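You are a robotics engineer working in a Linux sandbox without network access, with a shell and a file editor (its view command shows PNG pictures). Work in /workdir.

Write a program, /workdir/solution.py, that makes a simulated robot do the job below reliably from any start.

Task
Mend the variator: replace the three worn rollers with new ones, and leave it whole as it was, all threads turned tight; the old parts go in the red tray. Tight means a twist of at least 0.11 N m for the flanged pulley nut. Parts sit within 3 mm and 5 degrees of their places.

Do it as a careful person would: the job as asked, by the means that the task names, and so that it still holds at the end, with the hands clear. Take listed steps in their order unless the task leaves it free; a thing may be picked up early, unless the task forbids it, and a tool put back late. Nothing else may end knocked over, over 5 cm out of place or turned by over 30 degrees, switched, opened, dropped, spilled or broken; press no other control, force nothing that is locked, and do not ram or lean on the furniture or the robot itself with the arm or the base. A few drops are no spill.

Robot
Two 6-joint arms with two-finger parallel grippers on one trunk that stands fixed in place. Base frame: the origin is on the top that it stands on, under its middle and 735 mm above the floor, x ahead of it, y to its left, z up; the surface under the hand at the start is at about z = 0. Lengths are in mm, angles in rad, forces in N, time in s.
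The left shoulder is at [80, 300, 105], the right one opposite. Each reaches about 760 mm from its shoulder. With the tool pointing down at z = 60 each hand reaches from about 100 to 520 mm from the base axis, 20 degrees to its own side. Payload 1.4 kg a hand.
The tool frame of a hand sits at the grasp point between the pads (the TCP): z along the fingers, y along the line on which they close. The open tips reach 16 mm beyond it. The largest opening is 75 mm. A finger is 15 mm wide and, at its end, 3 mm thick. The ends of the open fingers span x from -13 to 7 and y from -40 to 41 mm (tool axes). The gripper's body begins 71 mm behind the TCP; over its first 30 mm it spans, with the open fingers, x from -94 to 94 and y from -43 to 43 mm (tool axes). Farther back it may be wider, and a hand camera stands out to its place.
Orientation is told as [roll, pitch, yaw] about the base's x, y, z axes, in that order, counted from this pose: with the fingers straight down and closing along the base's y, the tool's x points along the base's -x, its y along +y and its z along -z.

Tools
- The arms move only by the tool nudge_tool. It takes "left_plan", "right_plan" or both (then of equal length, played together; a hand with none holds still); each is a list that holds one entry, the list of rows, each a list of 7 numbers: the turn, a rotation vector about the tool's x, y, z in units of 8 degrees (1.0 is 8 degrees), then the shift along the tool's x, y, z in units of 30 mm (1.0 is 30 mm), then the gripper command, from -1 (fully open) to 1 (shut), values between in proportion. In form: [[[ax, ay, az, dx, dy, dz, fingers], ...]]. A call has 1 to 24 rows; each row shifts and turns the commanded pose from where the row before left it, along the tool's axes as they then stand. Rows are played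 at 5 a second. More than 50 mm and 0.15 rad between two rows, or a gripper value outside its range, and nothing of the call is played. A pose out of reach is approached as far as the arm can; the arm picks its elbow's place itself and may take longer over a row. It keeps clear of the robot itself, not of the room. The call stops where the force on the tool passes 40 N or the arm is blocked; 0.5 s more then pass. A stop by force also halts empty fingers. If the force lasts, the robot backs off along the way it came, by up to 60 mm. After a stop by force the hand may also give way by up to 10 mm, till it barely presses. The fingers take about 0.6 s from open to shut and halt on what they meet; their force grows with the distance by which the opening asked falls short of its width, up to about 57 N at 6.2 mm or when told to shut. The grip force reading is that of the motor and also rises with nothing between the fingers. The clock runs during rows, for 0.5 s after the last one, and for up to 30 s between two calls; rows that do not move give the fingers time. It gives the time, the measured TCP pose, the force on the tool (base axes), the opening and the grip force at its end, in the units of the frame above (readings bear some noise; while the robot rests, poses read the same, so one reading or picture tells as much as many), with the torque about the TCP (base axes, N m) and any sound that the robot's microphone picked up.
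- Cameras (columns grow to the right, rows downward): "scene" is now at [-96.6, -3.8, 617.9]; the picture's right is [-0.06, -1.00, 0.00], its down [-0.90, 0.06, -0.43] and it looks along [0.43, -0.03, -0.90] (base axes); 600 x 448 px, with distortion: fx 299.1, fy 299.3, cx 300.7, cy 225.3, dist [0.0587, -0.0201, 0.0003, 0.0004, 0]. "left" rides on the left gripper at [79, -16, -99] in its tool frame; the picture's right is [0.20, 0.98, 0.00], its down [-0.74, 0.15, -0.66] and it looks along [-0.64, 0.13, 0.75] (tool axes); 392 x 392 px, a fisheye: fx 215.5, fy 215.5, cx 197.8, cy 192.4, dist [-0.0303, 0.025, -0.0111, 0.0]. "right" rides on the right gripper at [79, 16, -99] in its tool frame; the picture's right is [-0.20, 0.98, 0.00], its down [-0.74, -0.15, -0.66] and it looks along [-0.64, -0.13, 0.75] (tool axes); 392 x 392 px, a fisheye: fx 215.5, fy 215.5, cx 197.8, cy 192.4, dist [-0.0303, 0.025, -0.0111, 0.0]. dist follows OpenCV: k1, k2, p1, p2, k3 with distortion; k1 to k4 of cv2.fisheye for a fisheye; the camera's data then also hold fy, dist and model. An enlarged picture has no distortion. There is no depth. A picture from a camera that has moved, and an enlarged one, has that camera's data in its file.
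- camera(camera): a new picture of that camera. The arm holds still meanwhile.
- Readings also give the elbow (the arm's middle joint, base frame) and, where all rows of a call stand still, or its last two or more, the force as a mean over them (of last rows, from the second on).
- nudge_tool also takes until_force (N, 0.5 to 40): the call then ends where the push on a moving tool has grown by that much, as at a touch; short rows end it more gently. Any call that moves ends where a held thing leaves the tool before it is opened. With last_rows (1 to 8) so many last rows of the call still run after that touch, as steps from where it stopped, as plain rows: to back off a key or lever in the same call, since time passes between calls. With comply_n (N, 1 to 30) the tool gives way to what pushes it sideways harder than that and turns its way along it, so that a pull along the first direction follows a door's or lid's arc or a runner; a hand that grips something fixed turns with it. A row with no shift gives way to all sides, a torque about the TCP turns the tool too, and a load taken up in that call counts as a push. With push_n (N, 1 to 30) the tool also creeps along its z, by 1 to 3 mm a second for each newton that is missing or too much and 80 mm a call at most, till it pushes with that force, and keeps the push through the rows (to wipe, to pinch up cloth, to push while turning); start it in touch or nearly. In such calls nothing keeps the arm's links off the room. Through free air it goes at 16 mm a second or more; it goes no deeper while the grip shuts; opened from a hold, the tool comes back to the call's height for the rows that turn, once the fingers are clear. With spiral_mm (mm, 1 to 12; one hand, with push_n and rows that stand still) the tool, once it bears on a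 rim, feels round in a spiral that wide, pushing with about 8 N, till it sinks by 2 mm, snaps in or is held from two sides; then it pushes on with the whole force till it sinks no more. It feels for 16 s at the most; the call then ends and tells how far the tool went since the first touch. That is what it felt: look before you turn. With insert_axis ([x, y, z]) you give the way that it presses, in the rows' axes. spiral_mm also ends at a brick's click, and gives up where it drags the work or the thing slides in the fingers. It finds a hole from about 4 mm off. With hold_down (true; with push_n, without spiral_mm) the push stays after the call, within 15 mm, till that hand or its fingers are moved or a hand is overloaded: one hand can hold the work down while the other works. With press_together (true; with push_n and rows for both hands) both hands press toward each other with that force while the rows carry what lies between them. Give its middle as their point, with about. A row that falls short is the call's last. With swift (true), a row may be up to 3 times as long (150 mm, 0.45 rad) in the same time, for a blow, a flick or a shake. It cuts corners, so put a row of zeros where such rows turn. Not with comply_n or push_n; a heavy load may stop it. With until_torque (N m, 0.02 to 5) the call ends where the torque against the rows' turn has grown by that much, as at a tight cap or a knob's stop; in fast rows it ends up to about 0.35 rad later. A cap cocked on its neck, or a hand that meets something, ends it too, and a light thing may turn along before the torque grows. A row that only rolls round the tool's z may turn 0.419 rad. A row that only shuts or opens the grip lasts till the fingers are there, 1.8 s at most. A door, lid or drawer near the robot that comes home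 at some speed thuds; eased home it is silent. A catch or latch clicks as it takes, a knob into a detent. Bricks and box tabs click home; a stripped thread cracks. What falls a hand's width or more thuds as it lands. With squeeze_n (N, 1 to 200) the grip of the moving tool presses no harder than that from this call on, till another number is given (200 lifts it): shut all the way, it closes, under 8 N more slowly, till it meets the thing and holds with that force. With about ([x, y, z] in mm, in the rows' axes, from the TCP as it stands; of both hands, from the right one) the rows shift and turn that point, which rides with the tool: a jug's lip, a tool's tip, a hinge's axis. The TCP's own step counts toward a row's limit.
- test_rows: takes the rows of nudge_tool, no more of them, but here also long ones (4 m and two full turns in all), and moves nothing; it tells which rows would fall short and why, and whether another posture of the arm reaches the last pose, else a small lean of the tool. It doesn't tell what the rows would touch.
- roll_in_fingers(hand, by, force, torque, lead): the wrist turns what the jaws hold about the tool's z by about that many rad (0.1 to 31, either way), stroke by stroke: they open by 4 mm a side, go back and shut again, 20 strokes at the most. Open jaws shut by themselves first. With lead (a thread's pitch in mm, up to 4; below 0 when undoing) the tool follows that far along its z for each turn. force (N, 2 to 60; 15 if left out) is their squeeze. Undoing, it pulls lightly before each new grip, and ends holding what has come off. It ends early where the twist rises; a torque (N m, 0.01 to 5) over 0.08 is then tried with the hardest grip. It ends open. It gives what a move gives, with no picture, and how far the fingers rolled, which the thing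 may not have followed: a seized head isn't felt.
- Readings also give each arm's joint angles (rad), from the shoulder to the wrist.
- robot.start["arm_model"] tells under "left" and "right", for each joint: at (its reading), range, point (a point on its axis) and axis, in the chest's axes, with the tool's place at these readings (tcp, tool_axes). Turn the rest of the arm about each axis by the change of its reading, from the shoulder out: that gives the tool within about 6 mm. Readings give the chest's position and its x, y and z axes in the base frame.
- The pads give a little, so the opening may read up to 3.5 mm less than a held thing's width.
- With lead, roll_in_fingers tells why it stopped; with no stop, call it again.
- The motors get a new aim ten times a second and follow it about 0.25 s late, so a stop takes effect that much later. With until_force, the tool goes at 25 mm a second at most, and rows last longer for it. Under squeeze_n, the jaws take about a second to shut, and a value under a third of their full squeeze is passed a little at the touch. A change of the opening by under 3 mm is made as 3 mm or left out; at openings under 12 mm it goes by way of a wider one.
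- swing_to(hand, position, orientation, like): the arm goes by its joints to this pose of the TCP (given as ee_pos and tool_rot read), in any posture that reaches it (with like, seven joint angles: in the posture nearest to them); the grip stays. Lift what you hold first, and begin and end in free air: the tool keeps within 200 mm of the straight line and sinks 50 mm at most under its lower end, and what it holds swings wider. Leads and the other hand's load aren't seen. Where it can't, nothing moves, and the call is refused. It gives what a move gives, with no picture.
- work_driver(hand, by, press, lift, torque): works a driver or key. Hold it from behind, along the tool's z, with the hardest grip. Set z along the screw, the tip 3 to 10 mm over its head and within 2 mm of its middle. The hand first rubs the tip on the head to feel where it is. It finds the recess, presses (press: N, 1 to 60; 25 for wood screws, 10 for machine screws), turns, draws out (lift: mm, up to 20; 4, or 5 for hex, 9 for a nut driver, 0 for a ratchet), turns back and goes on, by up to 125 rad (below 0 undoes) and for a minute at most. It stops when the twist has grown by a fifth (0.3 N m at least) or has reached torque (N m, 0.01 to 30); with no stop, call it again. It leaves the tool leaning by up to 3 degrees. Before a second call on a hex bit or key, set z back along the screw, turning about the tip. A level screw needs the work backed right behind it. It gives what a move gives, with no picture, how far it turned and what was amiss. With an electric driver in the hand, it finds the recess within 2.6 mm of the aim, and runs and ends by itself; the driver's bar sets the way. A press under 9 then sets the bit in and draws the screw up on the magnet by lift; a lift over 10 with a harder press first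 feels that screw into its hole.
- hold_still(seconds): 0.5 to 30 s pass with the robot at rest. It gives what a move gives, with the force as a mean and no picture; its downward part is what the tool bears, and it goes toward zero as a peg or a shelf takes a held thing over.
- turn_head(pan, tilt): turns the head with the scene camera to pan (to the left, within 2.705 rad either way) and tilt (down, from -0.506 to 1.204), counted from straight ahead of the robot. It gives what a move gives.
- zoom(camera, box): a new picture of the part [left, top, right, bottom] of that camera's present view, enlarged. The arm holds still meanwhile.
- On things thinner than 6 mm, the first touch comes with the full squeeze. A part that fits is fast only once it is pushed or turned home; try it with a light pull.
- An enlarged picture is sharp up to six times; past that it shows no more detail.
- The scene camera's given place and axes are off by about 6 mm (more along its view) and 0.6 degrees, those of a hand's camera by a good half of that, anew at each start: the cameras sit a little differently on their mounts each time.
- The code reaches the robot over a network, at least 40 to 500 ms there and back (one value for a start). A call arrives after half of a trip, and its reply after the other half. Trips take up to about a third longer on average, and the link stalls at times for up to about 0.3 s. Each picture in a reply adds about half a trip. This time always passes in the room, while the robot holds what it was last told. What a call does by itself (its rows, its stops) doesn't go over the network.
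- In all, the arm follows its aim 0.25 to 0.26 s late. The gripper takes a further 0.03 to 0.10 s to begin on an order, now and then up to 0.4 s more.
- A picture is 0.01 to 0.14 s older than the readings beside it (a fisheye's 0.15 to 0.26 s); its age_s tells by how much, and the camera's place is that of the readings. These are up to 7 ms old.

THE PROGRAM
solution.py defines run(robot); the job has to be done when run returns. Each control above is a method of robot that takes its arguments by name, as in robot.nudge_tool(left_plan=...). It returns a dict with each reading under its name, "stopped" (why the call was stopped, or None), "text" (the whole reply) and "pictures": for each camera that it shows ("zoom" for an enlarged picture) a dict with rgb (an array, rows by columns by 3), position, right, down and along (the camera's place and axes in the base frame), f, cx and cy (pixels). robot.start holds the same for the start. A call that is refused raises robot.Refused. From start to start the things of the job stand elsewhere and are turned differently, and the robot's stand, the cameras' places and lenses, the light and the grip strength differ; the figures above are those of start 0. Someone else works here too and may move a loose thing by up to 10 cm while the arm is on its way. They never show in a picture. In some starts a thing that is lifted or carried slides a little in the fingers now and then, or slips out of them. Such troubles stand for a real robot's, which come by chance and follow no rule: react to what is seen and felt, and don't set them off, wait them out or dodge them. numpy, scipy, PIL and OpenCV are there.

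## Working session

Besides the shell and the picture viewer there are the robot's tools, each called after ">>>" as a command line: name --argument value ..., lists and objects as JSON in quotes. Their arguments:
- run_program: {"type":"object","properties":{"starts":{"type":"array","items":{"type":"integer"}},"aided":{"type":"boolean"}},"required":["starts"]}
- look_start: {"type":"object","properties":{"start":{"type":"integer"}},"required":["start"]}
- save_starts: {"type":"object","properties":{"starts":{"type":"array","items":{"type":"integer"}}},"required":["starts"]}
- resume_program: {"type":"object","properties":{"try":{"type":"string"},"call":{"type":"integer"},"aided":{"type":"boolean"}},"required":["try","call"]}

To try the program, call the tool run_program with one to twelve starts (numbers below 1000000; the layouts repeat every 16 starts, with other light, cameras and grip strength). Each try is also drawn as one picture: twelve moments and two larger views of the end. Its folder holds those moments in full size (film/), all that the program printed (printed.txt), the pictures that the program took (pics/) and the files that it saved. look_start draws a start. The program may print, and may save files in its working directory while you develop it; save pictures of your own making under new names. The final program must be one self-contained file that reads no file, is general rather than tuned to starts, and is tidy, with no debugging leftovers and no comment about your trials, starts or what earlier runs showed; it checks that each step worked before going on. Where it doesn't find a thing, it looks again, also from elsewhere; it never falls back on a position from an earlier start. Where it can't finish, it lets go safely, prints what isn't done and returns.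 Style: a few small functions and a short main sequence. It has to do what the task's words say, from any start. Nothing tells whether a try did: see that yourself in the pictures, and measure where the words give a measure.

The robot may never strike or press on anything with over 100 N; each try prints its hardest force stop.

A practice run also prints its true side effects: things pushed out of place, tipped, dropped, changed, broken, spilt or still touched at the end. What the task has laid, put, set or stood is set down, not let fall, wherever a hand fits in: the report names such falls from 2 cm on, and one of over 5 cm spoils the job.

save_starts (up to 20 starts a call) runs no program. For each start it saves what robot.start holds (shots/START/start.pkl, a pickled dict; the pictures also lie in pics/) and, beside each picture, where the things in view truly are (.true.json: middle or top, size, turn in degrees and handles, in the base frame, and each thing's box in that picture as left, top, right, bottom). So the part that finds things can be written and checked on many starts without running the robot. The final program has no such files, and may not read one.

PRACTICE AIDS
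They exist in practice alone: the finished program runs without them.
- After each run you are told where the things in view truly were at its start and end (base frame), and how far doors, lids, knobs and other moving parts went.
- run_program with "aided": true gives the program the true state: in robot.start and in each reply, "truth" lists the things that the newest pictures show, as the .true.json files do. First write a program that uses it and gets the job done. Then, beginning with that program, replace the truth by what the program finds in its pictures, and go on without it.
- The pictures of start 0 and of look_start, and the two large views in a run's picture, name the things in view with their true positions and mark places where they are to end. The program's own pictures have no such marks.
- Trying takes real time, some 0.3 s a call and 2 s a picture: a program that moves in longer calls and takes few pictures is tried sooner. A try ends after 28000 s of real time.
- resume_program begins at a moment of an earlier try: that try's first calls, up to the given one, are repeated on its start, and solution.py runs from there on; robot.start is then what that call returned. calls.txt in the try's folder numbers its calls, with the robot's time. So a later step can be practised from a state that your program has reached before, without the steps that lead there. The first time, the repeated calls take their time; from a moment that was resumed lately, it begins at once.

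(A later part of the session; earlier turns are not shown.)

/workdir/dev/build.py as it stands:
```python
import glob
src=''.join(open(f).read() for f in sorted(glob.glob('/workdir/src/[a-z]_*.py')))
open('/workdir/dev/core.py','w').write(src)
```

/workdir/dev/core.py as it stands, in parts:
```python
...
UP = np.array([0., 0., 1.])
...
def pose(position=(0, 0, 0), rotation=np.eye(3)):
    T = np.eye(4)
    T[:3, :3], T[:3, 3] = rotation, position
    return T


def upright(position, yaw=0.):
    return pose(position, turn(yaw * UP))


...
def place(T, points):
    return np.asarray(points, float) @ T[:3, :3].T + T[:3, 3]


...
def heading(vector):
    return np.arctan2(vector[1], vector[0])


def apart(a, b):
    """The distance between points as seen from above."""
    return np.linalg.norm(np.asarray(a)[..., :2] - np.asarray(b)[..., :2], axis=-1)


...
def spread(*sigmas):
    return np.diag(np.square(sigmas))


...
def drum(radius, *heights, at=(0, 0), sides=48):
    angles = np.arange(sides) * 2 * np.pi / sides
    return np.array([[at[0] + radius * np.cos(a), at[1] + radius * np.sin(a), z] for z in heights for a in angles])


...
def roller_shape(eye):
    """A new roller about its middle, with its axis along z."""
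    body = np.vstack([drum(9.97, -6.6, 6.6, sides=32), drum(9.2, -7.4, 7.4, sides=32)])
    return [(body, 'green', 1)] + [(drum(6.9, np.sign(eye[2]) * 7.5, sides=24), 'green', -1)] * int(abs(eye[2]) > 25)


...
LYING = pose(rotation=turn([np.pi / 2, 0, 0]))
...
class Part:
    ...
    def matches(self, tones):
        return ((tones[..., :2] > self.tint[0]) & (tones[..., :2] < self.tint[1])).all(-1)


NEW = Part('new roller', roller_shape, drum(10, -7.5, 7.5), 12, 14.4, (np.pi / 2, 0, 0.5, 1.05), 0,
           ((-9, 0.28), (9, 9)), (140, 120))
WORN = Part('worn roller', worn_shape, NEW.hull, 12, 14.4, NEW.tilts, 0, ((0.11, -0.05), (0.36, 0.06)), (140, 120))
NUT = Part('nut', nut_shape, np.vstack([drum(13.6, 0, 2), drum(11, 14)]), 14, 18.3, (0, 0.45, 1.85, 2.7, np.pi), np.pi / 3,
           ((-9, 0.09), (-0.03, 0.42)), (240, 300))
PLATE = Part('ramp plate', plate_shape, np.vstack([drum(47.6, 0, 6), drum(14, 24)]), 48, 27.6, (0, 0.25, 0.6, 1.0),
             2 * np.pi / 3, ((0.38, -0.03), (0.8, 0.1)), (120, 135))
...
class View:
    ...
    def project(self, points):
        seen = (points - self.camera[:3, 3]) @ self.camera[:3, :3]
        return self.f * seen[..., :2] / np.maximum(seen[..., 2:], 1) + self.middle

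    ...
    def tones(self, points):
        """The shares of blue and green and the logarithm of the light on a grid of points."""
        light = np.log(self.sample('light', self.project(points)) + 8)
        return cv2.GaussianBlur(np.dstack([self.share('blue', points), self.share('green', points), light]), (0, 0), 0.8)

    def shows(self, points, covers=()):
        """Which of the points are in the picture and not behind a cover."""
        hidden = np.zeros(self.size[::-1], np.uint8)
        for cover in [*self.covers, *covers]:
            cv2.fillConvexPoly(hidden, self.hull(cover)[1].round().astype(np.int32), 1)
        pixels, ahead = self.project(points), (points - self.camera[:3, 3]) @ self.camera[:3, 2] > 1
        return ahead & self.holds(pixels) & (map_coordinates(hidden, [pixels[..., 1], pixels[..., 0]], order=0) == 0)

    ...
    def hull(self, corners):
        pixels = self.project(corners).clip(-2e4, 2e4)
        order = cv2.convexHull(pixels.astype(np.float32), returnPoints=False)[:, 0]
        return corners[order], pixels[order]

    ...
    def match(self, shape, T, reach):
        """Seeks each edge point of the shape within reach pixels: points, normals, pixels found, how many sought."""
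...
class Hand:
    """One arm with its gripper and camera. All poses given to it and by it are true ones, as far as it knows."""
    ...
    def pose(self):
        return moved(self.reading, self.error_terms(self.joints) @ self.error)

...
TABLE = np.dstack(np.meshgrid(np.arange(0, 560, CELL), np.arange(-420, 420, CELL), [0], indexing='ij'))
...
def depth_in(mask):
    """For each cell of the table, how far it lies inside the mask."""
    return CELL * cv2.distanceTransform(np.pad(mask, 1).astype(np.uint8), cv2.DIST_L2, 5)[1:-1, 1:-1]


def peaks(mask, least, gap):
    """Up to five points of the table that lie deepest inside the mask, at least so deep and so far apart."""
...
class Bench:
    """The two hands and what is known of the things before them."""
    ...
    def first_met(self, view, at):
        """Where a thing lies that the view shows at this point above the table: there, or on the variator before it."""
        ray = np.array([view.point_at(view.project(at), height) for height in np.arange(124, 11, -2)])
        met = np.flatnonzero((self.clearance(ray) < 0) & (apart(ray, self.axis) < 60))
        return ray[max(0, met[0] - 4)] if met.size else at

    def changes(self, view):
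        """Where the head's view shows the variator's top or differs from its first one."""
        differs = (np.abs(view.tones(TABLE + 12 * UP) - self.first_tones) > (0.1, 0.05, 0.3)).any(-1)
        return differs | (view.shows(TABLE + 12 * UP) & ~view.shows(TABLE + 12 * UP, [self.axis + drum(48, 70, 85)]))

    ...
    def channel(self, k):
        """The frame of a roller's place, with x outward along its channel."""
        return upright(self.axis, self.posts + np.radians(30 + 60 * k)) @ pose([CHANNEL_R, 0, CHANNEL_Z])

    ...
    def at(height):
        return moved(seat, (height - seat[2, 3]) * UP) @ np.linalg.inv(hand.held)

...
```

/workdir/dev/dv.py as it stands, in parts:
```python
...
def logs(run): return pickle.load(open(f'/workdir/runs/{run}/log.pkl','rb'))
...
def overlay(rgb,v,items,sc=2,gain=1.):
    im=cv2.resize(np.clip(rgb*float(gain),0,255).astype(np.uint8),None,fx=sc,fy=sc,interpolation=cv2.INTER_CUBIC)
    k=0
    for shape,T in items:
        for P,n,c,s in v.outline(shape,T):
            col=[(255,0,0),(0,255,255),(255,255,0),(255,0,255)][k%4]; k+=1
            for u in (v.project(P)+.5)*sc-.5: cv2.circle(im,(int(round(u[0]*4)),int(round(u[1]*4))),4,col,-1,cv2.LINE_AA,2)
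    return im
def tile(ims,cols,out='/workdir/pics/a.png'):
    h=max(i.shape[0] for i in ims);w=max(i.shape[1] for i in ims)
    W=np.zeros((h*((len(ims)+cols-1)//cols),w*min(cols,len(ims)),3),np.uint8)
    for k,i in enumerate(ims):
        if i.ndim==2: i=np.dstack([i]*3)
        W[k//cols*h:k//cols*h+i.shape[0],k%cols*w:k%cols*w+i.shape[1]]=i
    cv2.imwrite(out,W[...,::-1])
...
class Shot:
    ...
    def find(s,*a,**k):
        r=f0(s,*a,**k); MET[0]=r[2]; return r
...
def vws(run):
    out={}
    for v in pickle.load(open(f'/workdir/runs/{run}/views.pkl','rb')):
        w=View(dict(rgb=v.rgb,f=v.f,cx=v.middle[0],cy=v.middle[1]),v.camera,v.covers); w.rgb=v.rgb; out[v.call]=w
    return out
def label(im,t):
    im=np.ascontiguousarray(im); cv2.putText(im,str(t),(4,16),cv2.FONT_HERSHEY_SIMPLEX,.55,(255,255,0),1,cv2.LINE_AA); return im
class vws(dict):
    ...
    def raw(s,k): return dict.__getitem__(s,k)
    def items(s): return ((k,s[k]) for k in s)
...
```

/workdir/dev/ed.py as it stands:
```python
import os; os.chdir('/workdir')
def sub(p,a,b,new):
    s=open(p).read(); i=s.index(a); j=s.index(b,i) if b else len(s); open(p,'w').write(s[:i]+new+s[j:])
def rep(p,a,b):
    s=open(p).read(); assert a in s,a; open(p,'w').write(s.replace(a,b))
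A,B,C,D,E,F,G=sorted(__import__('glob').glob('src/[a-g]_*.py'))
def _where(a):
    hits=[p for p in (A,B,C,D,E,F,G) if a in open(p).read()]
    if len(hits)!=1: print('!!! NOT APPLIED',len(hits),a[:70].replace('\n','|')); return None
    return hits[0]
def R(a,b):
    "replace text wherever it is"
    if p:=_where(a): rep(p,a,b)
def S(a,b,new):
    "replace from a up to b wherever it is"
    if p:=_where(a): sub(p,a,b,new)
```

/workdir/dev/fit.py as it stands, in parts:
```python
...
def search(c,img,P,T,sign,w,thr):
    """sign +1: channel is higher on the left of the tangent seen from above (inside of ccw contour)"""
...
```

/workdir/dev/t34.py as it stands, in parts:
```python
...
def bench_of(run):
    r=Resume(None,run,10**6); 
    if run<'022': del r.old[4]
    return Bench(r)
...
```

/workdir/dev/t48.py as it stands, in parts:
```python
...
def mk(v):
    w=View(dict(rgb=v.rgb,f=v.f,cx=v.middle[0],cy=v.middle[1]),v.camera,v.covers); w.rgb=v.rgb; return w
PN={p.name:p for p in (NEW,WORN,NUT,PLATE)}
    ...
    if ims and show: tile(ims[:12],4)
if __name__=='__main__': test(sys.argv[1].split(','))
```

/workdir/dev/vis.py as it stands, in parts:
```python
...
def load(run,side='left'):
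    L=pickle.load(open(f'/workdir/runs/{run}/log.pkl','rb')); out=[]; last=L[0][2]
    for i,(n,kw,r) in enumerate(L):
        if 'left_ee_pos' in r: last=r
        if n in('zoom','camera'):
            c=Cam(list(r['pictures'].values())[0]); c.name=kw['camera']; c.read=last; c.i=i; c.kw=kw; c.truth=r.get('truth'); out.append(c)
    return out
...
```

```bash
cd /workdir; cat dev/t46.py; python3 dev/t46.py 034 | cut -c1-150; grep -v "^      #\|sight #" runs/034_start51/dbg.txt | awk '/DROP worn/{n++} n>=2' | grep -v "^> [^tps]\|  = {\|    go \|inspect =" | cut -c1-150 | head -40
```

```text
from dv import *
import re,sys,glob
N={'nut':'flanged pulley nut','ramp plate':'dark ramp plate','worn roller':'worn roller','new roller':'green roller'}
for run in sorted(sum([glob.glob('/workdir/runs/'+p+'*') for p in sys.argv[1:]],[])):
    run=run.split('/')[-1]; L=logs(run); txt=open(f'/workdir/runs/{run}/dbg.txt').read()
    ax=np.array([t['centre'] for t in L[0][2]['truth'] if t['name']=='finned sheave'][0])
    for m in re.finditer(r'(?:DROP (.*?) \[(.*?)\]\n(?:.*\n){0,6}?)?!!! \w+ Mishap\(.the (.*?) slipped.*\n> free_hands #(\d+)',txt):
        c=int(m[4]); at=np.array(m[2].split(),float) if m[2] else None
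        if 'roller' in m[3]: continue
        t=next((t for i in range(c+1,len(L)) if L[i][0] in('zoom','camera') for t in L[i][2].get('truth',[]) if t['name']==N[m[3]] and 'centre' in t),None)
        print(run[4:],c,m[3],'natural' if at is None else f'r{apart(at,ax):.0f} z{at[2]:.0f}','->',None if t is None else (t['centre'],f"r{apart(t['centre'],ax):.0f}",'tilt',t.get('tilt')))
DROP worn roller [151.  35.  89.]
!!! take_out_worn_rollers Mishap('the worn roller slipped out of the right hand') 
> take_out_worn_rollers #327
> seek worn roller #328
    spots worn roller #329 []
    spots worn roller #330 []
    spots worn roller #332 [[506, 170, 12], [490, 162, 12], [522, 164, 12], [474, 154, 12], [516, 184, 12]]
    spots worn roller #336 []
    identify worn roller #336 at [506. 170.  12.] None
    spots worn roller #339 []
    identify worn roller #339 at [490. 162.  12.] None
    spots worn roller #342 []
    spots worn roller #344 [[170, -200, 12], [164, -216, 12], [202, -216, 12], [186, -206, 12]]
    spots worn roller #347 []
    identify worn roller #347 at [ 170. -200.   12.] None
    spots worn roller #350 []
    identify worn roller #350 at [ 164. -216.   12.] None
    spots worn roller #352 [[268, -70, 12], [278, -84, 12], [256, -58, 12], [352, 10, 12], [378, 14, 12]]
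    spots worn roller #355 []
    identify worn roller #355 at [268. -70.  12.] None
    spots worn roller #358 []
    identify worn roller #358 at [278. -84.  12.] None
    spots worn roller #361 [[286, 272, 12]]
    spots worn roller #364 [[290, 316, 12], [280, 282, 12]]
    identify worn roller #364 at [280. 282.  12.] None
    identify worn roller #364 at [286. 272.  12.] None
    spots worn roller #366 [[192, 324, 12]]
    spots worn roller #369 [[192, 328, 12], [194, 372, 12], [194, 346, 12]]
    identify worn roller #369 at [192. 328.  12.] None
    identify worn roller #369 at [194. 346.  12.] None
    identify worn roller #369 at [192. 324.  12.] None
    spots worn roller #371 [[94, 184, 12]]
    spots worn roller #374 [[92, 192, 12], [98, 208, 12], [38, 202, 12]]
    identify worn roller #374 at [ 92. 192.  12.] None
    identify worn roller #374 at [ 98. 208.  12.] None
    identify worn roller #374 at [ 94. 184.  12.] None
    spots worn roller #376 []
    spots worn roller #377 []
    spots worn roller #379 [[470, 178, 12], [458, 166, 12], [476, 194, 12], [444, 156, 12], [482, 210, 12]]
    spots worn roller #383 []
```

```bash
cd /workdir/dev; rm -f ../pics/a.png; cat > t53.py <<'EOF'
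from dv import *
import sys
run=sys.argv[1]; P=np.array(eval(sys.argv[2]),float); lo,hi=int(sys.argv[3]),int(sys.argv[4])
V=vws(run); ims=[]; import re
wood=np.array(re.findall(r'wood \[(.*)\]',open(f'/workdir/runs/{run}/dbg.txt').read())[-1].split(),float)
for k in V:
    if lo<=k<=hi:
        v=V[k]
        if v.shows(P[None])[0]:
            u=v.project(P); M=np.float32([[3,0,150-3*u[0]],[0,3,150-3*u[1]]]); im=cv2.warpAffine(v.rgb,M,(300,300),flags=cv2.INTER_CUBIC)
            g=np.dstack(np.meshgrid(np.arange(-30,31,2.),np.arange(-30,31,2.),[0],indexing='ij'))+[P[0],P[1],12]
            t=v.tones(g)-wood; print(k,t[15,15],WORN.matches(t).sum())
            ims.append(label(im,k))
tile(ims[:15],5)
EOF
python3 t53.py 034_start51 "(325,-237,10)" 328 470
```

```text
329 [-0.27  0.12 -0.45] 0
330 [-0.27  0.11 -0.45] 0
344 [ 0.07  0.07 -0.35] 210
346 [-0.19  0.11 -0.32] 112
349 [-0.07  0.12 -0.33] 113
352 [ 0.14  0.09 -0.55] 230
376 [-0.26  0.12 -0.46] 0
377 [-0.26  0.13 -0.44] 0
395 [-0.02  0.11 -0.14] 346
397 [-0.07  0.14  0.15] 470
416 [-0.28  0.12 -0.45] 0
417 [-0.28  0.13 -0.45] 0
423 [ 0.15  0.06 -0.25] 322
425 [-0.09  0.14 -0.4 ] 79
428 [ 0.05  0.09 -0.26] 170
431 [-0.05  0.14 -0.45] 116
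455 [-0.29  0.08 -0.5 ] 0
```

View /workdir/pics/a.png

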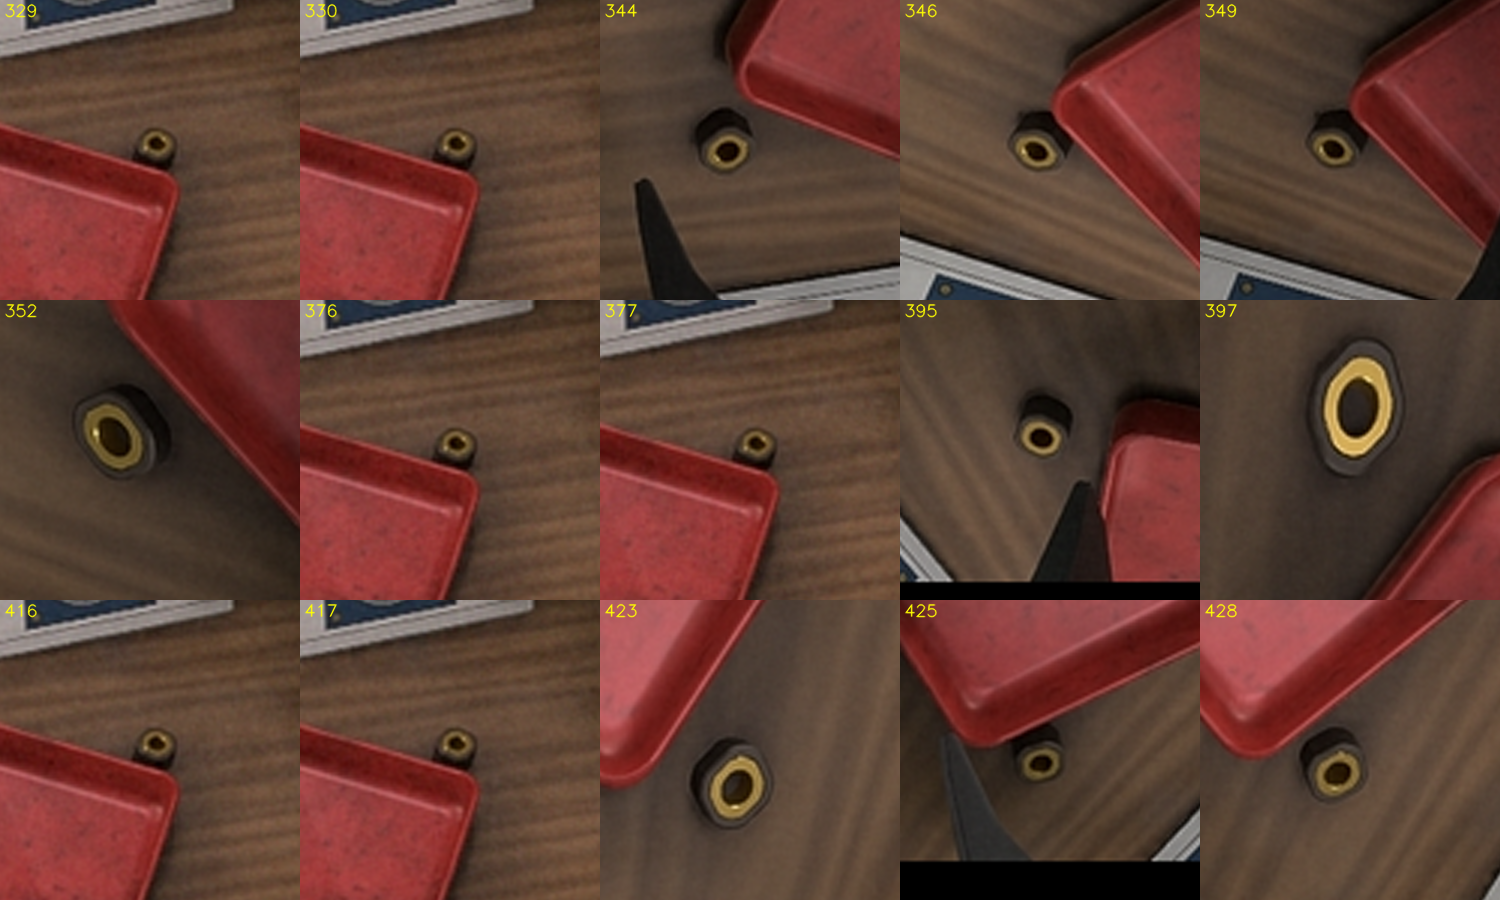

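```bash
cd /workdir/dev; cat > t54.py <<'EOF'
# collects views in which a worn roller was sought, with truth
from t34 import *
import re
S=[]
for run in sorted(glob.glob('/workdir/runs/034*')+glob.glob('/workdir/runs/023*')):
    run=run.split('/')[-1]; txt=open(f'/workdir/runs/{run}/dbg.txt').read()
    if 'spots worn' not in txt: continue
    L=logs(run); V=vws(run); b=bench_of(run); wood=b.wood; n=collections.Counter(); ch=None
    tv=np.array([t['centre'] for t in L[0][2]['truth'] if t['name']=='finned sheave'][0]); off=(b.axis-tv)*[1,1,0]
    tray=np.array([t.get('centre',t.get('top')) for t in L[0][2]['truth'] if t['name']=='red tray'][0]); items=[]; laid={}
    for line in txt.split('\n'):
        if m:=re.match(r'  = (\{.*\}|None) posts (\S+) wood \[(.*)\]',line): ch=eval(m[1]); posts=np.radians(float(m[2])); wood=np.array(m[3].split(),float)
        if m:=re.match(r'  seek = \[(.*?)\] z',line):
            if last in('nut','ramp plate'): laid[last]=pose(np.array(m[1].split(),float))
        if m:=re.match(r'> seek (.*) #',line): last=m[1]; n['seek']+=1
        if m:=re.match(r'    spots worn roller #(\d+)',line):
            c=int(m[1]); tr=[np.array(t['centre'])+off for t in L[c][2]['truth'] if t['name']=='worn roller' and 'centre' in t]
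            tr=[p for p in tr if p[2]<40 and p[2]>0 and apart(p,tray)>62 and V[c].shows(p[None])[0]]
            head=V.raw(c).rgb.shape[1]==600; key=(n['seek'],head,bool(tr)); n[key]+=1
            if n[key]<=(1 if head else 4): items.append(dict(call=c,view=V.raw(c),head=head,true=tr,wood=wood,ch=ch,posts=posts,laid=dict(laid)))
    st={k:v for k,v in vars(b).items() if k in('variator','axis','eye','first_tones','open')}; st['first_tones']=st['first_tones'].astype(np.float16)
    S.append(dict(run=run,bench=st,start={k:v for k,v in L[0][2].items() if k!='truth'},items=items)); print(run,len(items),end='; '); del V,L
pickle.dump(S,open('worn.pkl','wb'))
EOF
python3 t54.py 2>&1 | tail -3 | cut -c1-400
cat > t55.py <<'EOF'
from dv import *
import types,sys
from t48 import mk,PN
def cases():
    for d in pickle.load(open('worn.pkl','rb')):
        b=Bench.__new__(Bench); vars(b).update(d['bench']); rob=types.SimpleNamespace(start=d['start']); b.hands=[Hand(rob,s) for s in('left','right')]; b.plated=False
        for it in d['items']:
            b.wood,b.posts,b.laid=it['wood'],it['posts'],{PN[k]:T for k,T in it['laid'].items()}
            b.seated=[b.channel(k)@LYING for k in it['ch']['new']+it['ch']['worn']] if it['ch'] else []
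            yield d['run'],b,it,mk(it['view'])
def test(spots):
    R={}
    for run,b,it,v in cases():
        region=b.changes(v) if it['head'] else (depth_in(b.open)>10)|(apart(TABLE,b.axis)<130)
        s=spots(b,WORN,v,region); r=R.setdefault(it['head'],dict(n=0,true=0,hit=0,first2=0,false=0)); r['n']+=1
        hit=[i for i,p in enumerate(s) if any(apart(p,t)<20 for t in it['true'])]
        r['true']+=bool(it['true']); r['hit']+=bool(hit); r['first2']+=bool(hit) and hit[0]<2; r['false']+=len(s)-len(hit)
        if it['true'] and not hit and it['head']: print('  miss',run[:3],run[-2:],it['call'],it['true'][0].round())
    print(R)
if __name__=='__main__':
    test(Bench.spots)
    for lim in (0.35,0.5):
        def spots(self,part,view,region):
            points, hidden = TABLE + 12 * UP, [place(T, 1.2 * NEW.hull) for T in self.seated]
            tones = view.tones(points) - self.wood
            hidden += [place(T, 1.15 * other.hull) for other, T in self.laid.items() if other is not WORN]
            dark=cv2.morphologyEx(tones[...,2],cv2.MORPH_BLACKHAT,np.ones((17,17)))
            mask=((dark>lim)|part.matches(tones)&(dark>0.15))&(abs(tones[...,1]-0.04)<0.16)&(tones[...,0]<0.4)
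            mask = cv2.morphologyEx(mask.astype(np.uint8), cv2.MORPH_CLOSE, np.ones((5, 5))) > 0
            mask &= view.shows(points, hidden) & (apart(points, (0, 0)) < 560) & region
            return sorted([self.first_met(view, at + 12 * UP) for at in peaks(mask, max(3.9, 0.35 * part.radius), 1.4 * part.radius)], key=lambda at: -at[2])
        print(lim); test(spots)
EOF
python3 t55.py 2>&1 | cut -c1-200
```

```text
023_start13 3; 023_start16 2; 023_start19 5; 023_start22 2; 023_start24 8; 034_start48 40; 034_start49 13; 034_start50 10; 034_start51 18; 034_start52 10; 034_start53 6; 
  miss 034 48 186 [222. -93.   8.]
  miss 034 48 212 [222. -93.   8.]
  miss 034 48 248 [222. -93.   8.]
  miss 034 48 283 [222. -93.   8.]
  miss 034 48 322 [ 140. -221.    8.]
  miss 034 49 193 [ 393. -421.   10.]
  miss 034 51 193 [ 325. -240.    8.]
  miss 034 51 329 [ 325. -240.    8.]
{True: {'n': 24, 'true': 17, 'hit': 9, 'first2': 9, 'false': 5}, False: {'n': 93, 'true': 35, 'hit': 12, 'first2': 12, 'false': 166}}
0.35
  miss 034 49 193 [ 393. -421.   10.]
{True: {'n': 24, 'true': 17, 'hit': 16, 'first2': 16, 'false': 12}, False: {'n': 93, 'true': 35, 'hit': 25, 'first2': 25, 'false': 140}}
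0.5
  miss 034 49 193 [ 393. -421.   10.]
  miss 034 51 193 [ 325. -240.    8.]
  miss 034 51 329 [ 325. -240.    8.]
{True: {'n': 24, 'true': 17, 'hit': 14, 'first2': 14, 'false': 11}, False: {'n': 93, 'true': 35, 'hit': 25, 'first2': 25, 'false': 128}}
```

```bash
cd /workdir; cat > /tmp/e5.py <<'EOF'
import sys; sys.path.insert(0,'/workdir/dev')
from ed import *
R('''            mask = (mask | NUT.matches(tones) & (depth_in(~mask) < 9)) & (depth_in(tones[..., 1] > -0.2) > 9)
''','''            dark = cv2.morphologyEx(tones[..., 2], cv2.MORPH_BLACKHAT, np.ones((17, 17)))
            mask = (dark > np.where(mask, 0.15, 0.35)) & (abs(tones[..., 1] - 0.04) < 0.16) & (tones[..., 0] < 0.4)
''')
EOF
python3 /tmp/e5.py; python3 dev/build.py; for s in 48 49 50 51 52 53; do echo == $s; grep  "spot worn\|identify worn.*->\|DROP worn\|!!!\|allows True.*open 2[89]\|allows True.*open 33" runs/034_start$s/dbg.txt | sed '/DROP new/q' | cut -c1-135 | head -24; done
```

```text
== 48
DROP worn roller [ 282. -111.  138.]
!!! take_out_worn_rollers Mishap('the worn roller slipped out of the right hand') 
    identify worn roller #204 at [218. -96.  12.] -> [220.6 -95.9  10.2] z [0.   0.02 1.  ]
    allows True r [220. -95.   9.] [ -0. -38. 111.] open 33.0
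    spot worn roller #208 met 0.38 None
!!! take_out_worn_rollers Mishap('the right camera does not show the worn roller where it should be') 
    identify worn roller #238 at [218. -96.  12.] -> [220.8 -95.6  10. ] z [0.   0.04 1.  ]
    allows True r [222. -96.   8.] [  0.  27. 175.] open 33.0
    spot worn roller #243 met 0.35 None
!!! take_out_worn_rollers Mishap('the right camera does not show the worn roller where it should be') 
    identify worn roller #274 at [218. -94.  12.] -> [220.7 -95.8   9.8] z [0.   0.03 1.  ]
    allows True r [220. -95.   8.] [  0. -38. 144.] open 33.0
    spot worn roller #278 met 0.44 None
!!! take_out_worn_rollers Mishap('the right camera does not show the worn roller where it should be') 
    identify worn roller #304 at [218. -96.  12.] -> [220.  -95.6  10.8] z [0.02 0.02 1.  ]
    allows True r [221. -96.   9.] [  0. -38. -17.] open 33.0
    spot worn roller #308 met 0.55 at [221.  -92.5   6.4] z [ 0.07 -0.01  1.  ] yaw -3.3 shift [ 1.   3.1 -4.4  1.3  2.8 -2.2]
    spot worn roller #310 met 0.62 at [219.2 -91.9   7.7] z [0.02 0.01 1.  ] yaw -4.5 shift [-1.8  0.6  1.3 -0.9 -2.5 -1.2]
    spot worn roller #314 met 0.64 at [217.9 -92.6  39.2] z [0.03 0.   1.  ] yaw -4.0 shift [-0.3  0.2 -0.3 -0.5  0.4  0.4]
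DROP worn roller [ 272. -148.  144.]
!!! take_out_worn_rollers Mishap('the worn roller slipped out of the right hand') 
    identify worn roller #338 at [ 134. -226.   12.] -> [ 139.1 -224.2   11.9] z [0.03 0.12 0.99]
    allows True r [ 138. -224.   10.] [ -8.  27. -45.] open 33.0
    spot worn roller #342 met 0.49 at [ 134.3 -223.1   10. ] z [-0.    0.02  1.  ] yaw -1.2 shift [-4.8  1.1 -1.9  5.5 -2.  -1.2]
== 49
DROP worn roller [261. -12. 134.]
!!! take_out_worn_rollers Mishap('the worn roller slipped out of the right hand') 
DROP worn roller [233. -43. 140.]
!!! take_out_worn_rollers Mishap('the worn roller slipped out of the right hand') 
    identify worn roller #376 at [140. -44.  12.] -> [141.1 -42.   11.6] z [-0.    0.04  1.  ]
    allows True r [142. -43.  10.] [  0.  27. 123.] open 28.0
    spot worn roller #380 met 0.41 None
!!! take_out_worn_rollers Mishap('the right camera does not show the worn roller where it should be') 
    identify worn roller #388 at [142. -42.  12.] -> [141.4 -42.3  12.3] z [-0.01  0.03  1.  ]
    allows True r [142. -43.  11.] [  0.  27. 116.] open 28.0
    spot worn roller #392 met 0.40 None
!!! take_out_worn_rollers Mishap('the right camera does not show the worn roller where it should be') 
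    identify worn roller #400 at [142. -42.  12.] -> [141.2 -41.7  12. ] z [-0.    0.03  1.  ]
    allows True l [142. -43.  10.] [ -0. -38. -59.] open 28.0
    spot worn roller #405 met 0.46 at [138.3 -37.3  10.6] z [ 0.01 -0.02  1.  ] yaw -1.6 shift [-2.9  4.4 -1.4  2.5  0.8  1.7]
    spot worn roller #408 met 0.62 at [137.1 -36.5  10.9] z [-0.01  0.01  1.  ] yaw -1.9 shift [-1.1  0.9  0.3 -1.3 -1.2 -0.4]
    spot worn roller #412 met 0.68 at [140.4 -38.7  41.5] z [-0.   -0.04  1.  ] yaw -2.9 shift [ 2.5 -3.4 -1.7  2.5  0.4 -0.9]
    spot worn roller #413 met 0.71 at [140.7 -39.1  41.4] z [-0.   -0.04  1.  ] yaw -3.0 shift [ 0.2 -0.4 -0.2  0.1 -0.  -0.1]
    allows True l [346. -26.  15.] [ 0. 28. 38.] open 33.0
    spot worn roller #418 met 0.72 at [360.4 -32.9 138.8] z [0.69 0.6  0.4 ] yaw 107.8 shift [-0.  -0.   0.1  0.1  0.2  0.4]
    allows True l [346.  -2.  15.] [ 0. 28. 40.] open 33.0
!!! take_out_worn_rollers Mishap('the left hand did not get where it should') 
    spot worn roller #422 met 0.75 at [351.3  -8.9 132.9] z [0.7  0.61 0.38] yaw 112.0 shift [-0.   0.  -0.1  0.   0.1  0. ]
    allows True l [346. -26.  15.] [ 0. 28. 38.] open 33.0
== 50
DROP worn roller [276. -91. 136.]
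!!! take_out_worn_rollers Mishap('the worn roller slipped out of the right hand') 
DROP worn roller [235. -71. 140.]
!!! take_out_worn_rollers Mishap('the worn roller slipped out of the right hand') 
    allows True l [416.  57.   9.] [-0. -6. 50.] open 28.4
!!! put_in_new_rollers Mishap('the new roller slipped out of the left hand') 
    allows True l [390. 139.   6.] [-0. 27. 85.] open 33.0
!!! put_in_new_rollers Mishap('the new roller slipped out of the left hand') 
    allows True l [396. 145.   6.] [ 0. 27. 55.] open 33.0
    allows True l [139. 124.   9.] [   0.    6. -108.] open 28.4
    allows True l [116.  32.  13.] [  0.   0. -85.] open 28.4
    allows True l [324. 151.  17.] [  0.   0. -76.] open 28.4
== 51
DROP worn roller [295. -34. 137.]
!!! take_out_worn_rollers Mishap('the worn roller slipped out of the right hand') 
    identify worn roller #309 at [154.  40.  12.] -> [146.6  36.4  18. ] z [0.56 0.83 0.02]
    allows True r [147.  36.  19.] [  0.   0. 146.] open 28.4
    spot worn roller #314 met 0.95 at [150.   34.8  11.9] z [0.59 0.81 0.02] yaw 144.1 shift [ 3.5 -1.6 -6.1  0.1 -0.4 -1.9]
    spot worn roller #316 met 0.93 at [149.8  35.6  12.9] z [0.59 0.81 0.03] yaw 143.9 shift [-0.3  0.8  1.   0.1 -0.2 -0.1]
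    spot worn roller #320 met 0.97 at [151.2  35.6  44.3] z [0.59 0.81 0.01] yaw 143.6 shift [ 0.9 -1.3  1.6  0.1 -1.1 -0.2]
DROP worn roller [151.  35.  89.]
!!! take_out_worn_rollers Mishap('the worn roller slipped out of the right hand') 
    allows True l [387. 204.   8.] [  0.   0. -18.] open 28.4
!!! put_in_new_rollers Mishap('the new roller slipped out of the left hand') 
    allows True l [387. 207.   8.] [  0.   0. -16.] open 28.4
!!! put_in_new_rollers Mishap('the new roller slipped out of the left hand') 
    allows True r [150.  32.  11.] [  0.   0. 143.] open 28.4
    allows True l [328. 245.   8.] [  0.  27. -18.] open 33.0
    allows True r [144.  72.  10.] [ 0. -6. 66.] open 28.4
    allows True l [122. 225.  19.] [ 8. 20. 19.] open 33.0
    allows True l [ 70. 109.  10.] [  0.  16. -41.] open 33.1
    allows True l [ 71. 109.  11.] [  0.  18. -41.] open 33.1
    allows True r [ 73. 103.  11.] [ 0.  6. 49.] open 28.4
== 52
DROP worn roller [ 313. -165.  136.]
!!! take_out_worn_rollers Mishap('the worn roller slipped out of the right hand') 
    identify worn roller #205 at [360. -44.  12.] -> [371.2 -40.6  11.7] z [-0.94 -0.33  0.03]
    allows True r [371. -41.  13.] [  0.   0. -71.] open 28.4
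    spot worn roller #209 met 1.00 at [371.9 -39.3  10.4] z [-0.95 -0.32  0.  ] yaw -71.1 shift [ 0.7  1.3 -1.3  0.8 -1.3 -0.2]
    spot worn roller #211 met 0.94 at [372.4 -39.7  10.6] z [-0.95 -0.32  0.  ] yaw -71.2 shift [ 0.5 -0.4  0.2 -0.  -0.  -0.1]
    spot worn roller #215 met 0.95 at [371.5 -40.1  37.9] z [-0.95 -0.32  0.02] yaw -71.5 shift [ 0.   0.9 -0.3  0.4  0.3 -0.1]
DROP worn roller [ 340. -158.  138.]
!!! take_out_worn_rollers Mishap('the worn roller slipped out of the right hand') 
    allows True l [159. 212.  11.] [  0.  27. -16.] open 28.4
!!! put_in_new_rollers Mishap('the new roller slipped out of the left hand') 
    allows True l [160. 211.  10.] [  0.  27. -16.] open 28.4
!!! put_in_new_rollers Mishap('the new roller slipped out of the left hand') 
!!! put_in_new_rollers Mishap('the right fingers shut to 0.0 mm, not 14.4') 
!!! put_in_new_rollers Mishap('the new roller is out of reach') 
!!! put_in_new_rollers Mishap('the new roller is out of reach') 
!!! put_in_new_rollers Mishap('the new roller is out of reach') 
!!! put_in_new_rollers Mishap('the new roller is out of reach') 
== 53
DROP worn roller [297. -40. 137.]
!!! take_out_worn_rollers Mishap('the worn roller slipped out of the right hand') 
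    identify worn roller #175 at [444. -32.  12.] -> [445.4 -34.4   9.3] z [0.07 1.   0.02]
    allows True r [445. -34.  11.] [  0. -12.  -4.] open 28.4
    spot worn roller #179 met 0.76 at [441.9 -34.4  13.8] z [ 0.09  1.   -0.02] yaw 175.1 shift [-3.5 -0.1  4.5 -2.4  1.2 -1.1]
    spot worn roller #181 met 0.68 at [440.7 -34.4  13.1] z [ 0.09  1.   -0.03] yaw 174.6 shift [-1.2  0.  -0.6 -0.2  0.1 -0.5]
!!! take_out_worn_rollers Mishap('the right fingers shut to 0.0 mm, not 14.4') 
    identify worn roller #191 at [444. -30.  12.] -> [445.7 -32.6   9.6] z [-0.16 -0.99 -0.02]
    allows True r [445. -33.  11.] [ -0. -12.  -9.] open 28.4
    spot worn roller #195 met 0.66 at [442.4 -32.2  14.5] z [-0.18 -0.98  0.03] yaw -10.5 shift [-3.3  0.4  4.9 -2.7  1.2 -1.2]
    spot worn roller #197 met 0.66 at [440.7 -32.6  13.9] z [-0.2  -0.98  0.04] yaw -11.8 shift [-1.7 -0.3 -0.6 -0.8 -0.1 -1.3]
    spot worn roller #203 met 0.63 at [443.8 -33.7  41.8] z [-0.21 -0.98  0.  ] yaw -12.1 shift [ 2.5 -0.4 -4.  -0.7  0.2 -0.2]
DROP worn roller [ 371. -124.  131.]
!!! take_out_worn_rollers Mishap('the worn roller slipped out of the right hand') 
    identify worn roller #214 at [ 370. -120.   12.] -> [ 366.3 -120.4   17. ] z [ 0.07 -1.   -0.04]
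    allows True r [ 366. -120.   18.] [0. 0. 4.] open 28.4
    spot worn roller #218 met 0.85 at [ 366.  -119.5   14.1] z [ 0.04 -1.    0.03] yaw 2.1 shift [-0.3  0.8 -2.8 -4.3  0.3 -1.9]
    spot worn roller #220 met 0.84 at [ 365.  -118.7   14. ] z [ 0.03 -1.    0.03] yaw 1.9 shift [-1.   0.9 -0.2 -0.1  0.3 -0.1]
    spot worn roller #224 met 0.87 at [ 363.1 -118.3   44.3] z [ 0.02 -1.    0.01] yaw 1.4 shift [-1.   0.7 -1.  -0.9  1.  -0.3]
    allows True l [313. 160.  10.] [  0.   6. -19.] open 28.4
!!! put_in_new_rollers Mishap('the new roller slipped out of the left hand') 
    allows True r [311. 122.   8.] [  0.   0. 174.] open 28.4
!!! put_in_new_rollers Mishap('the new roller slipped out of the right hand') 
    allows True r [ 470. -178.    7.] [ -0.  27. 135.] open 33.0
```

```bash
cd /workdir/dev; rm -f ../pics/a.png; cat > t56.py <<'EOF'
from dv import *
C=[('034_start48',[(208,(220.6,-95,8),0),(243,(220.8,-95,8),0),(278,(220.7,-95,8),0),(308,(221,-92.5,7),0),(342,(135,-223,9),0)]),('034_start49',[(380,(140,-41,10),0),(392,(140,-41,10),0),(405,(138.3,-37.3,10),0)]),
 ('034_start53',[(179,(442,-34.4,12),(.09,1)),(195,(442,-32,12),(.18,.98)),(218,(366,-119.5,14),(.04,-1))]),('034_start51',[(309,(149,35,12),(.59,.81)),(314,(150,34.8,12),(.59,.81))])]
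def mk(col,sign,bore,s=.96):
    def f(eye):
        body,*core=roller_shape(eye)
        return [(body[0]*[s,s,1],col,sign)]+[(c*[k,k,1],'warm',sg) for c,_,_ in core for k,sg in ((1,1),(bore,-1))[:1+bool(bore)]]
    return f
VAR=[mk('blue',0,0),mk('blue',0,.58),mk('light',-1,0),mk('light',-1,.58),mk('warm',-1,.58),mk('warm',0,.58),mk('warm',0,.58,.93)]
ims=[]
for run,cs in C:
    V=vws(run)
    for k,p,ax in cs:
        v=V[k]; T=pose(p) if ax==0 else upright(p,heading(ax)+np.pi/2)@LYING
        r=[v.find(s,[T],spread(3,3,2.5,.04,.04,.1)) for s in VAR]
        print(run[-2:],k,*['%.2f(%.0f)'%(x[2],x[0][2,3]) for x in r])
        im=overlay(v.rgb,v,[(VAR[4],r[4][0])],1,1.5); ims.append(label(im[46:346,46:346].copy(),k))
tile(ims,5)
EOF
python3 t56.py
```

```text
48 208 0.39(8) 0.42(9) 0.30(8) 0.39(9) 0.40(7) 0.46(8) 0.46(9)
48 243 0.38(11) 0.29(12) 0.58(13) 0.43(13) 0.45(13) 0.53(10) 0.62(10)
48 278 0.45(8) 0.41(8) 0.45(7) 0.39(8) 0.42(8) 0.49(7) 0.54(8)
48 308 0.53(7) 0.54(8) 0.53(8) 0.53(7) 0.54(7) 0.58(7) 0.61(8)
48 342 0.50(10) 0.48(10) 0.49(10) 0.46(10) 0.48(11) 0.56(10) 0.59(10)
49 380 0.40(13) 0.33(12) 0.53(13) 0.43(13) 0.42(13) 0.54(9) 0.59(9)
49 392 0.44(11) 0.34(13) 0.53(13) 0.44(14) 0.45(13) 0.51(9) 0.58(12)
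49 405 0.46(11) 0.43(11) 0.52(11) 0.47(10) 0.48(10) 0.57(10) 0.52(9)
53 179 0.67(14) 0.67(14) 0.51(14) 0.52(14) 0.58(14) 0.74(14) 0.61(18)
53 195 0.66(15) 0.67(15) 0.51(15) 0.52(15) 0.54(15) 0.65(13) 0.53(19)
53 218 0.85(14) 0.86(14) 0.78(12) 0.78(12) 0.81(12) 0.92(14) 0.74(14)
51 309 0.91(17) 0.89(17) 0.30(11) 0.33(10) 0.78(13) 0.80(14) 0.68(15)
51 314 0.92(12) 0.90(12) 0.53(10) 0.52(10) 0.87(12) 0.86(15) 0.70(19)
```

View /workdir/pics/a.png

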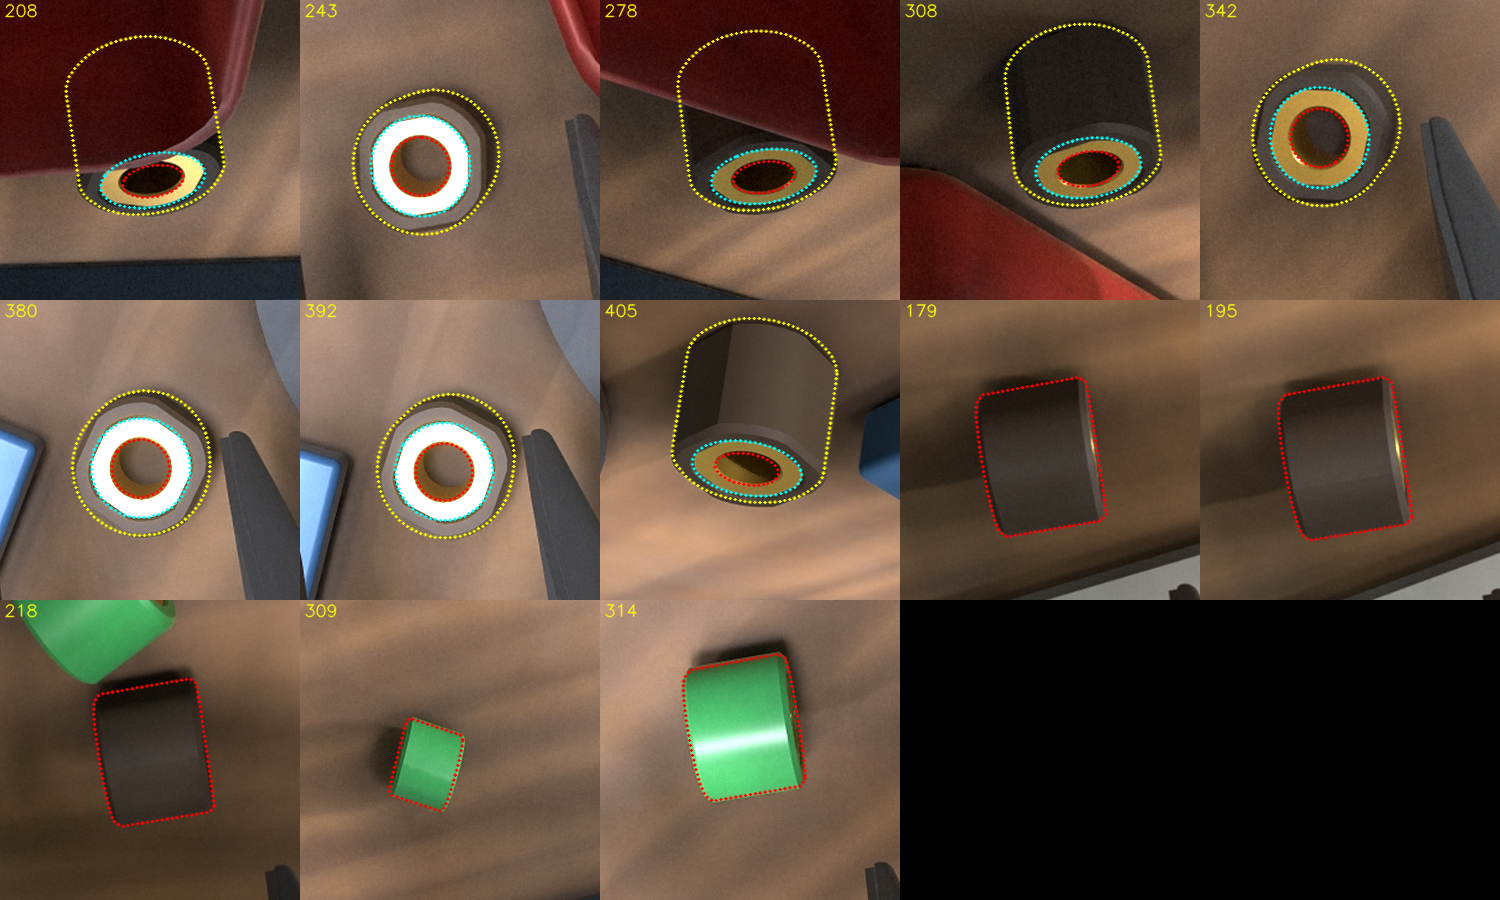

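```bash
cd /workdir; cat > /tmp/e6.py <<'EOF'
import sys; sys.path.insert(0,'/workdir/dev')
from ed import *
R('''    return [(body[0] * [0.96, 0.96, 1], 'blue', 0)] + [(corners, 'warm', 1) for corners, _, _ in core]
''','''    rings = [(corners * [size, size, 1], 'warm', sign) for corners, _, _ in core for size, sign in ((1, 1), (0.58, -1))]
    return [(body[0] * [0.96, 0.96, 1], 'warm', 0), *rings]
''')
R("((0.11, -0.05), (0.36, 0.06))","((-0.4, -0.12), (0.4, 0.2))")
R('''            dark = cv2.morphologyEx(tones[..., 2], cv2.MORPH_BLACKHAT, np.ones((17, 17)))
            mask = (dark > np.where(mask, 0.15, 0.35)) & (abs(tones[..., 1] - 0.04) < 0.16) & (tones[..., 0] < 0.4)
''','''            darkness = cv2.morphologyEx(tones[..., 2], cv2.MORPH_BLACKHAT, np.ones((17, 17)))
            mask &= darkness > np.where(tones[..., 0] > 0.11, 0.2, 0.35)
''')
EOF
python3 /tmp/e6.py; python3 dev/build.py; cd dev; sed -i 's/^    for lim in (0.35,0.5):/    for lim in ():/' t55.py; python3 t55.py | cut -c1-200
cat > t52.py <<'EOF'
# tint share inside fits (from traces of runs)
from dv import *
import sys,re,glob,os,collections
PN={p.name:p for p in (NEW,WORN,NUT,PLATE)}; R=collections.defaultdict(list)
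for run in sorted(sum([glob.glob('/workdir/runs/'+p+'*') for p in sys.argv[1:]],[])):
    run=run.split('/')[-1]; V=vws(run); wood=None
    for l in open(f'/workdir/runs/{run}/dbg.txt'):
        if m:=re.search(r'wood \[(.*)\]',l): wood=np.array(m[1].split(),float)
        if (m:=re.search(r'identify (.*) #(\d+) at .* -> \[(.*)\] z \[(.*)\]',l)) and wood is not None:
            part=PN[m[1]]; v=V[int(m[2])]; p=np.array(m[3].split(),float); z=np.array(m[4].split(),float); z/=np.linalg.norm(z)
            x=np.cross([0.3,0.7,0.1],z); x/=np.linalg.norm(x); T=pose(p,np.c_[x,np.cross(z,x),z])
            s=part.matches(v.tones(place(T,[drum(0.68*part.radius,part.hull[:,2].mean())]))-wood).mean()
            R[part.name].append((round(s,2),run[:3]+'_'+run[-2:]+':'+m[2],round(z[2],1)))
    del V
for k,r in R.items(): print(k,len(r),[(float(a),b,float(c)) for a,b,c in sorted(r)[:9]])
EOF
python3 t52.py 034 031 033 029_start41 029_start44 025 2>&1 | cut -c1-420
```

```text
  miss 034 49 193 [ 393. -421.   10.]
  miss 034 51 193 [ 325. -240.    8.]
{True: {'n': 24, 'true': 17, 'hit': 15, 'first2': 15, 'false': 15}, False: {'n': 93, 'true': 35, 'hit': 25, 'first2': 25, 'false': 117}}
ramp plate 39 [(0.06, '031_56:301', 0.2), (0.42, '031_56:254', 1.0), (0.44, '031_56:346', 0.5), (0.67, '029_41:190', 0.4), (0.83, '029_44:158', 0.9), (1.0, '025_13:162', 1.0), (1.0, '025_13:341', 1.0), (1.0, '025_14:158', 1.0), (1.0, '025_14:326', 1.0)]
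new roller 65 [(0.44, '034_52:456', 0.7), (0.44, '034_52:463', 0.7), (0.44, '034_52:470', 0.7), (0.44, '034_52:477', 0.8), (0.46, '034_52:439', 0.7), (0.71, '034_48:410', 1.0), (0.71, '034_48:508', 1.0), (0.71, '034_50:491', 1.0), (0.71, '034_50:516', 1.0)]
nut 25 [(0.52, '029_41:334', -0.1), (0.62, '031_56:450', -0.4), (0.75, '033_42:475', -0.3), (1.0, '025_13:384', 1.0), (1.0, '025_14:362', 1.0), (1.0, '025_16:401', 1.0), (1.0, '025_16:421', 1.0), (1.0, '025_19:440', 1.0), (1.0, '025_27:361', 1.0)]
worn roller 14 [(0.0, '034_51:309', 0.0), (0.0, '034_52:205', 0.0), (0.83, '034_48:204', 1.0), (0.88, '034_48:238', 1.0), (0.9, '034_48:274', 1.0), (1.0, '034_48:304', 1.0), (1.0, '034_48:338', 1.0), (1.0, '034_49:376', 1.0), (1.0, '034_49:388', 1.0)]
```

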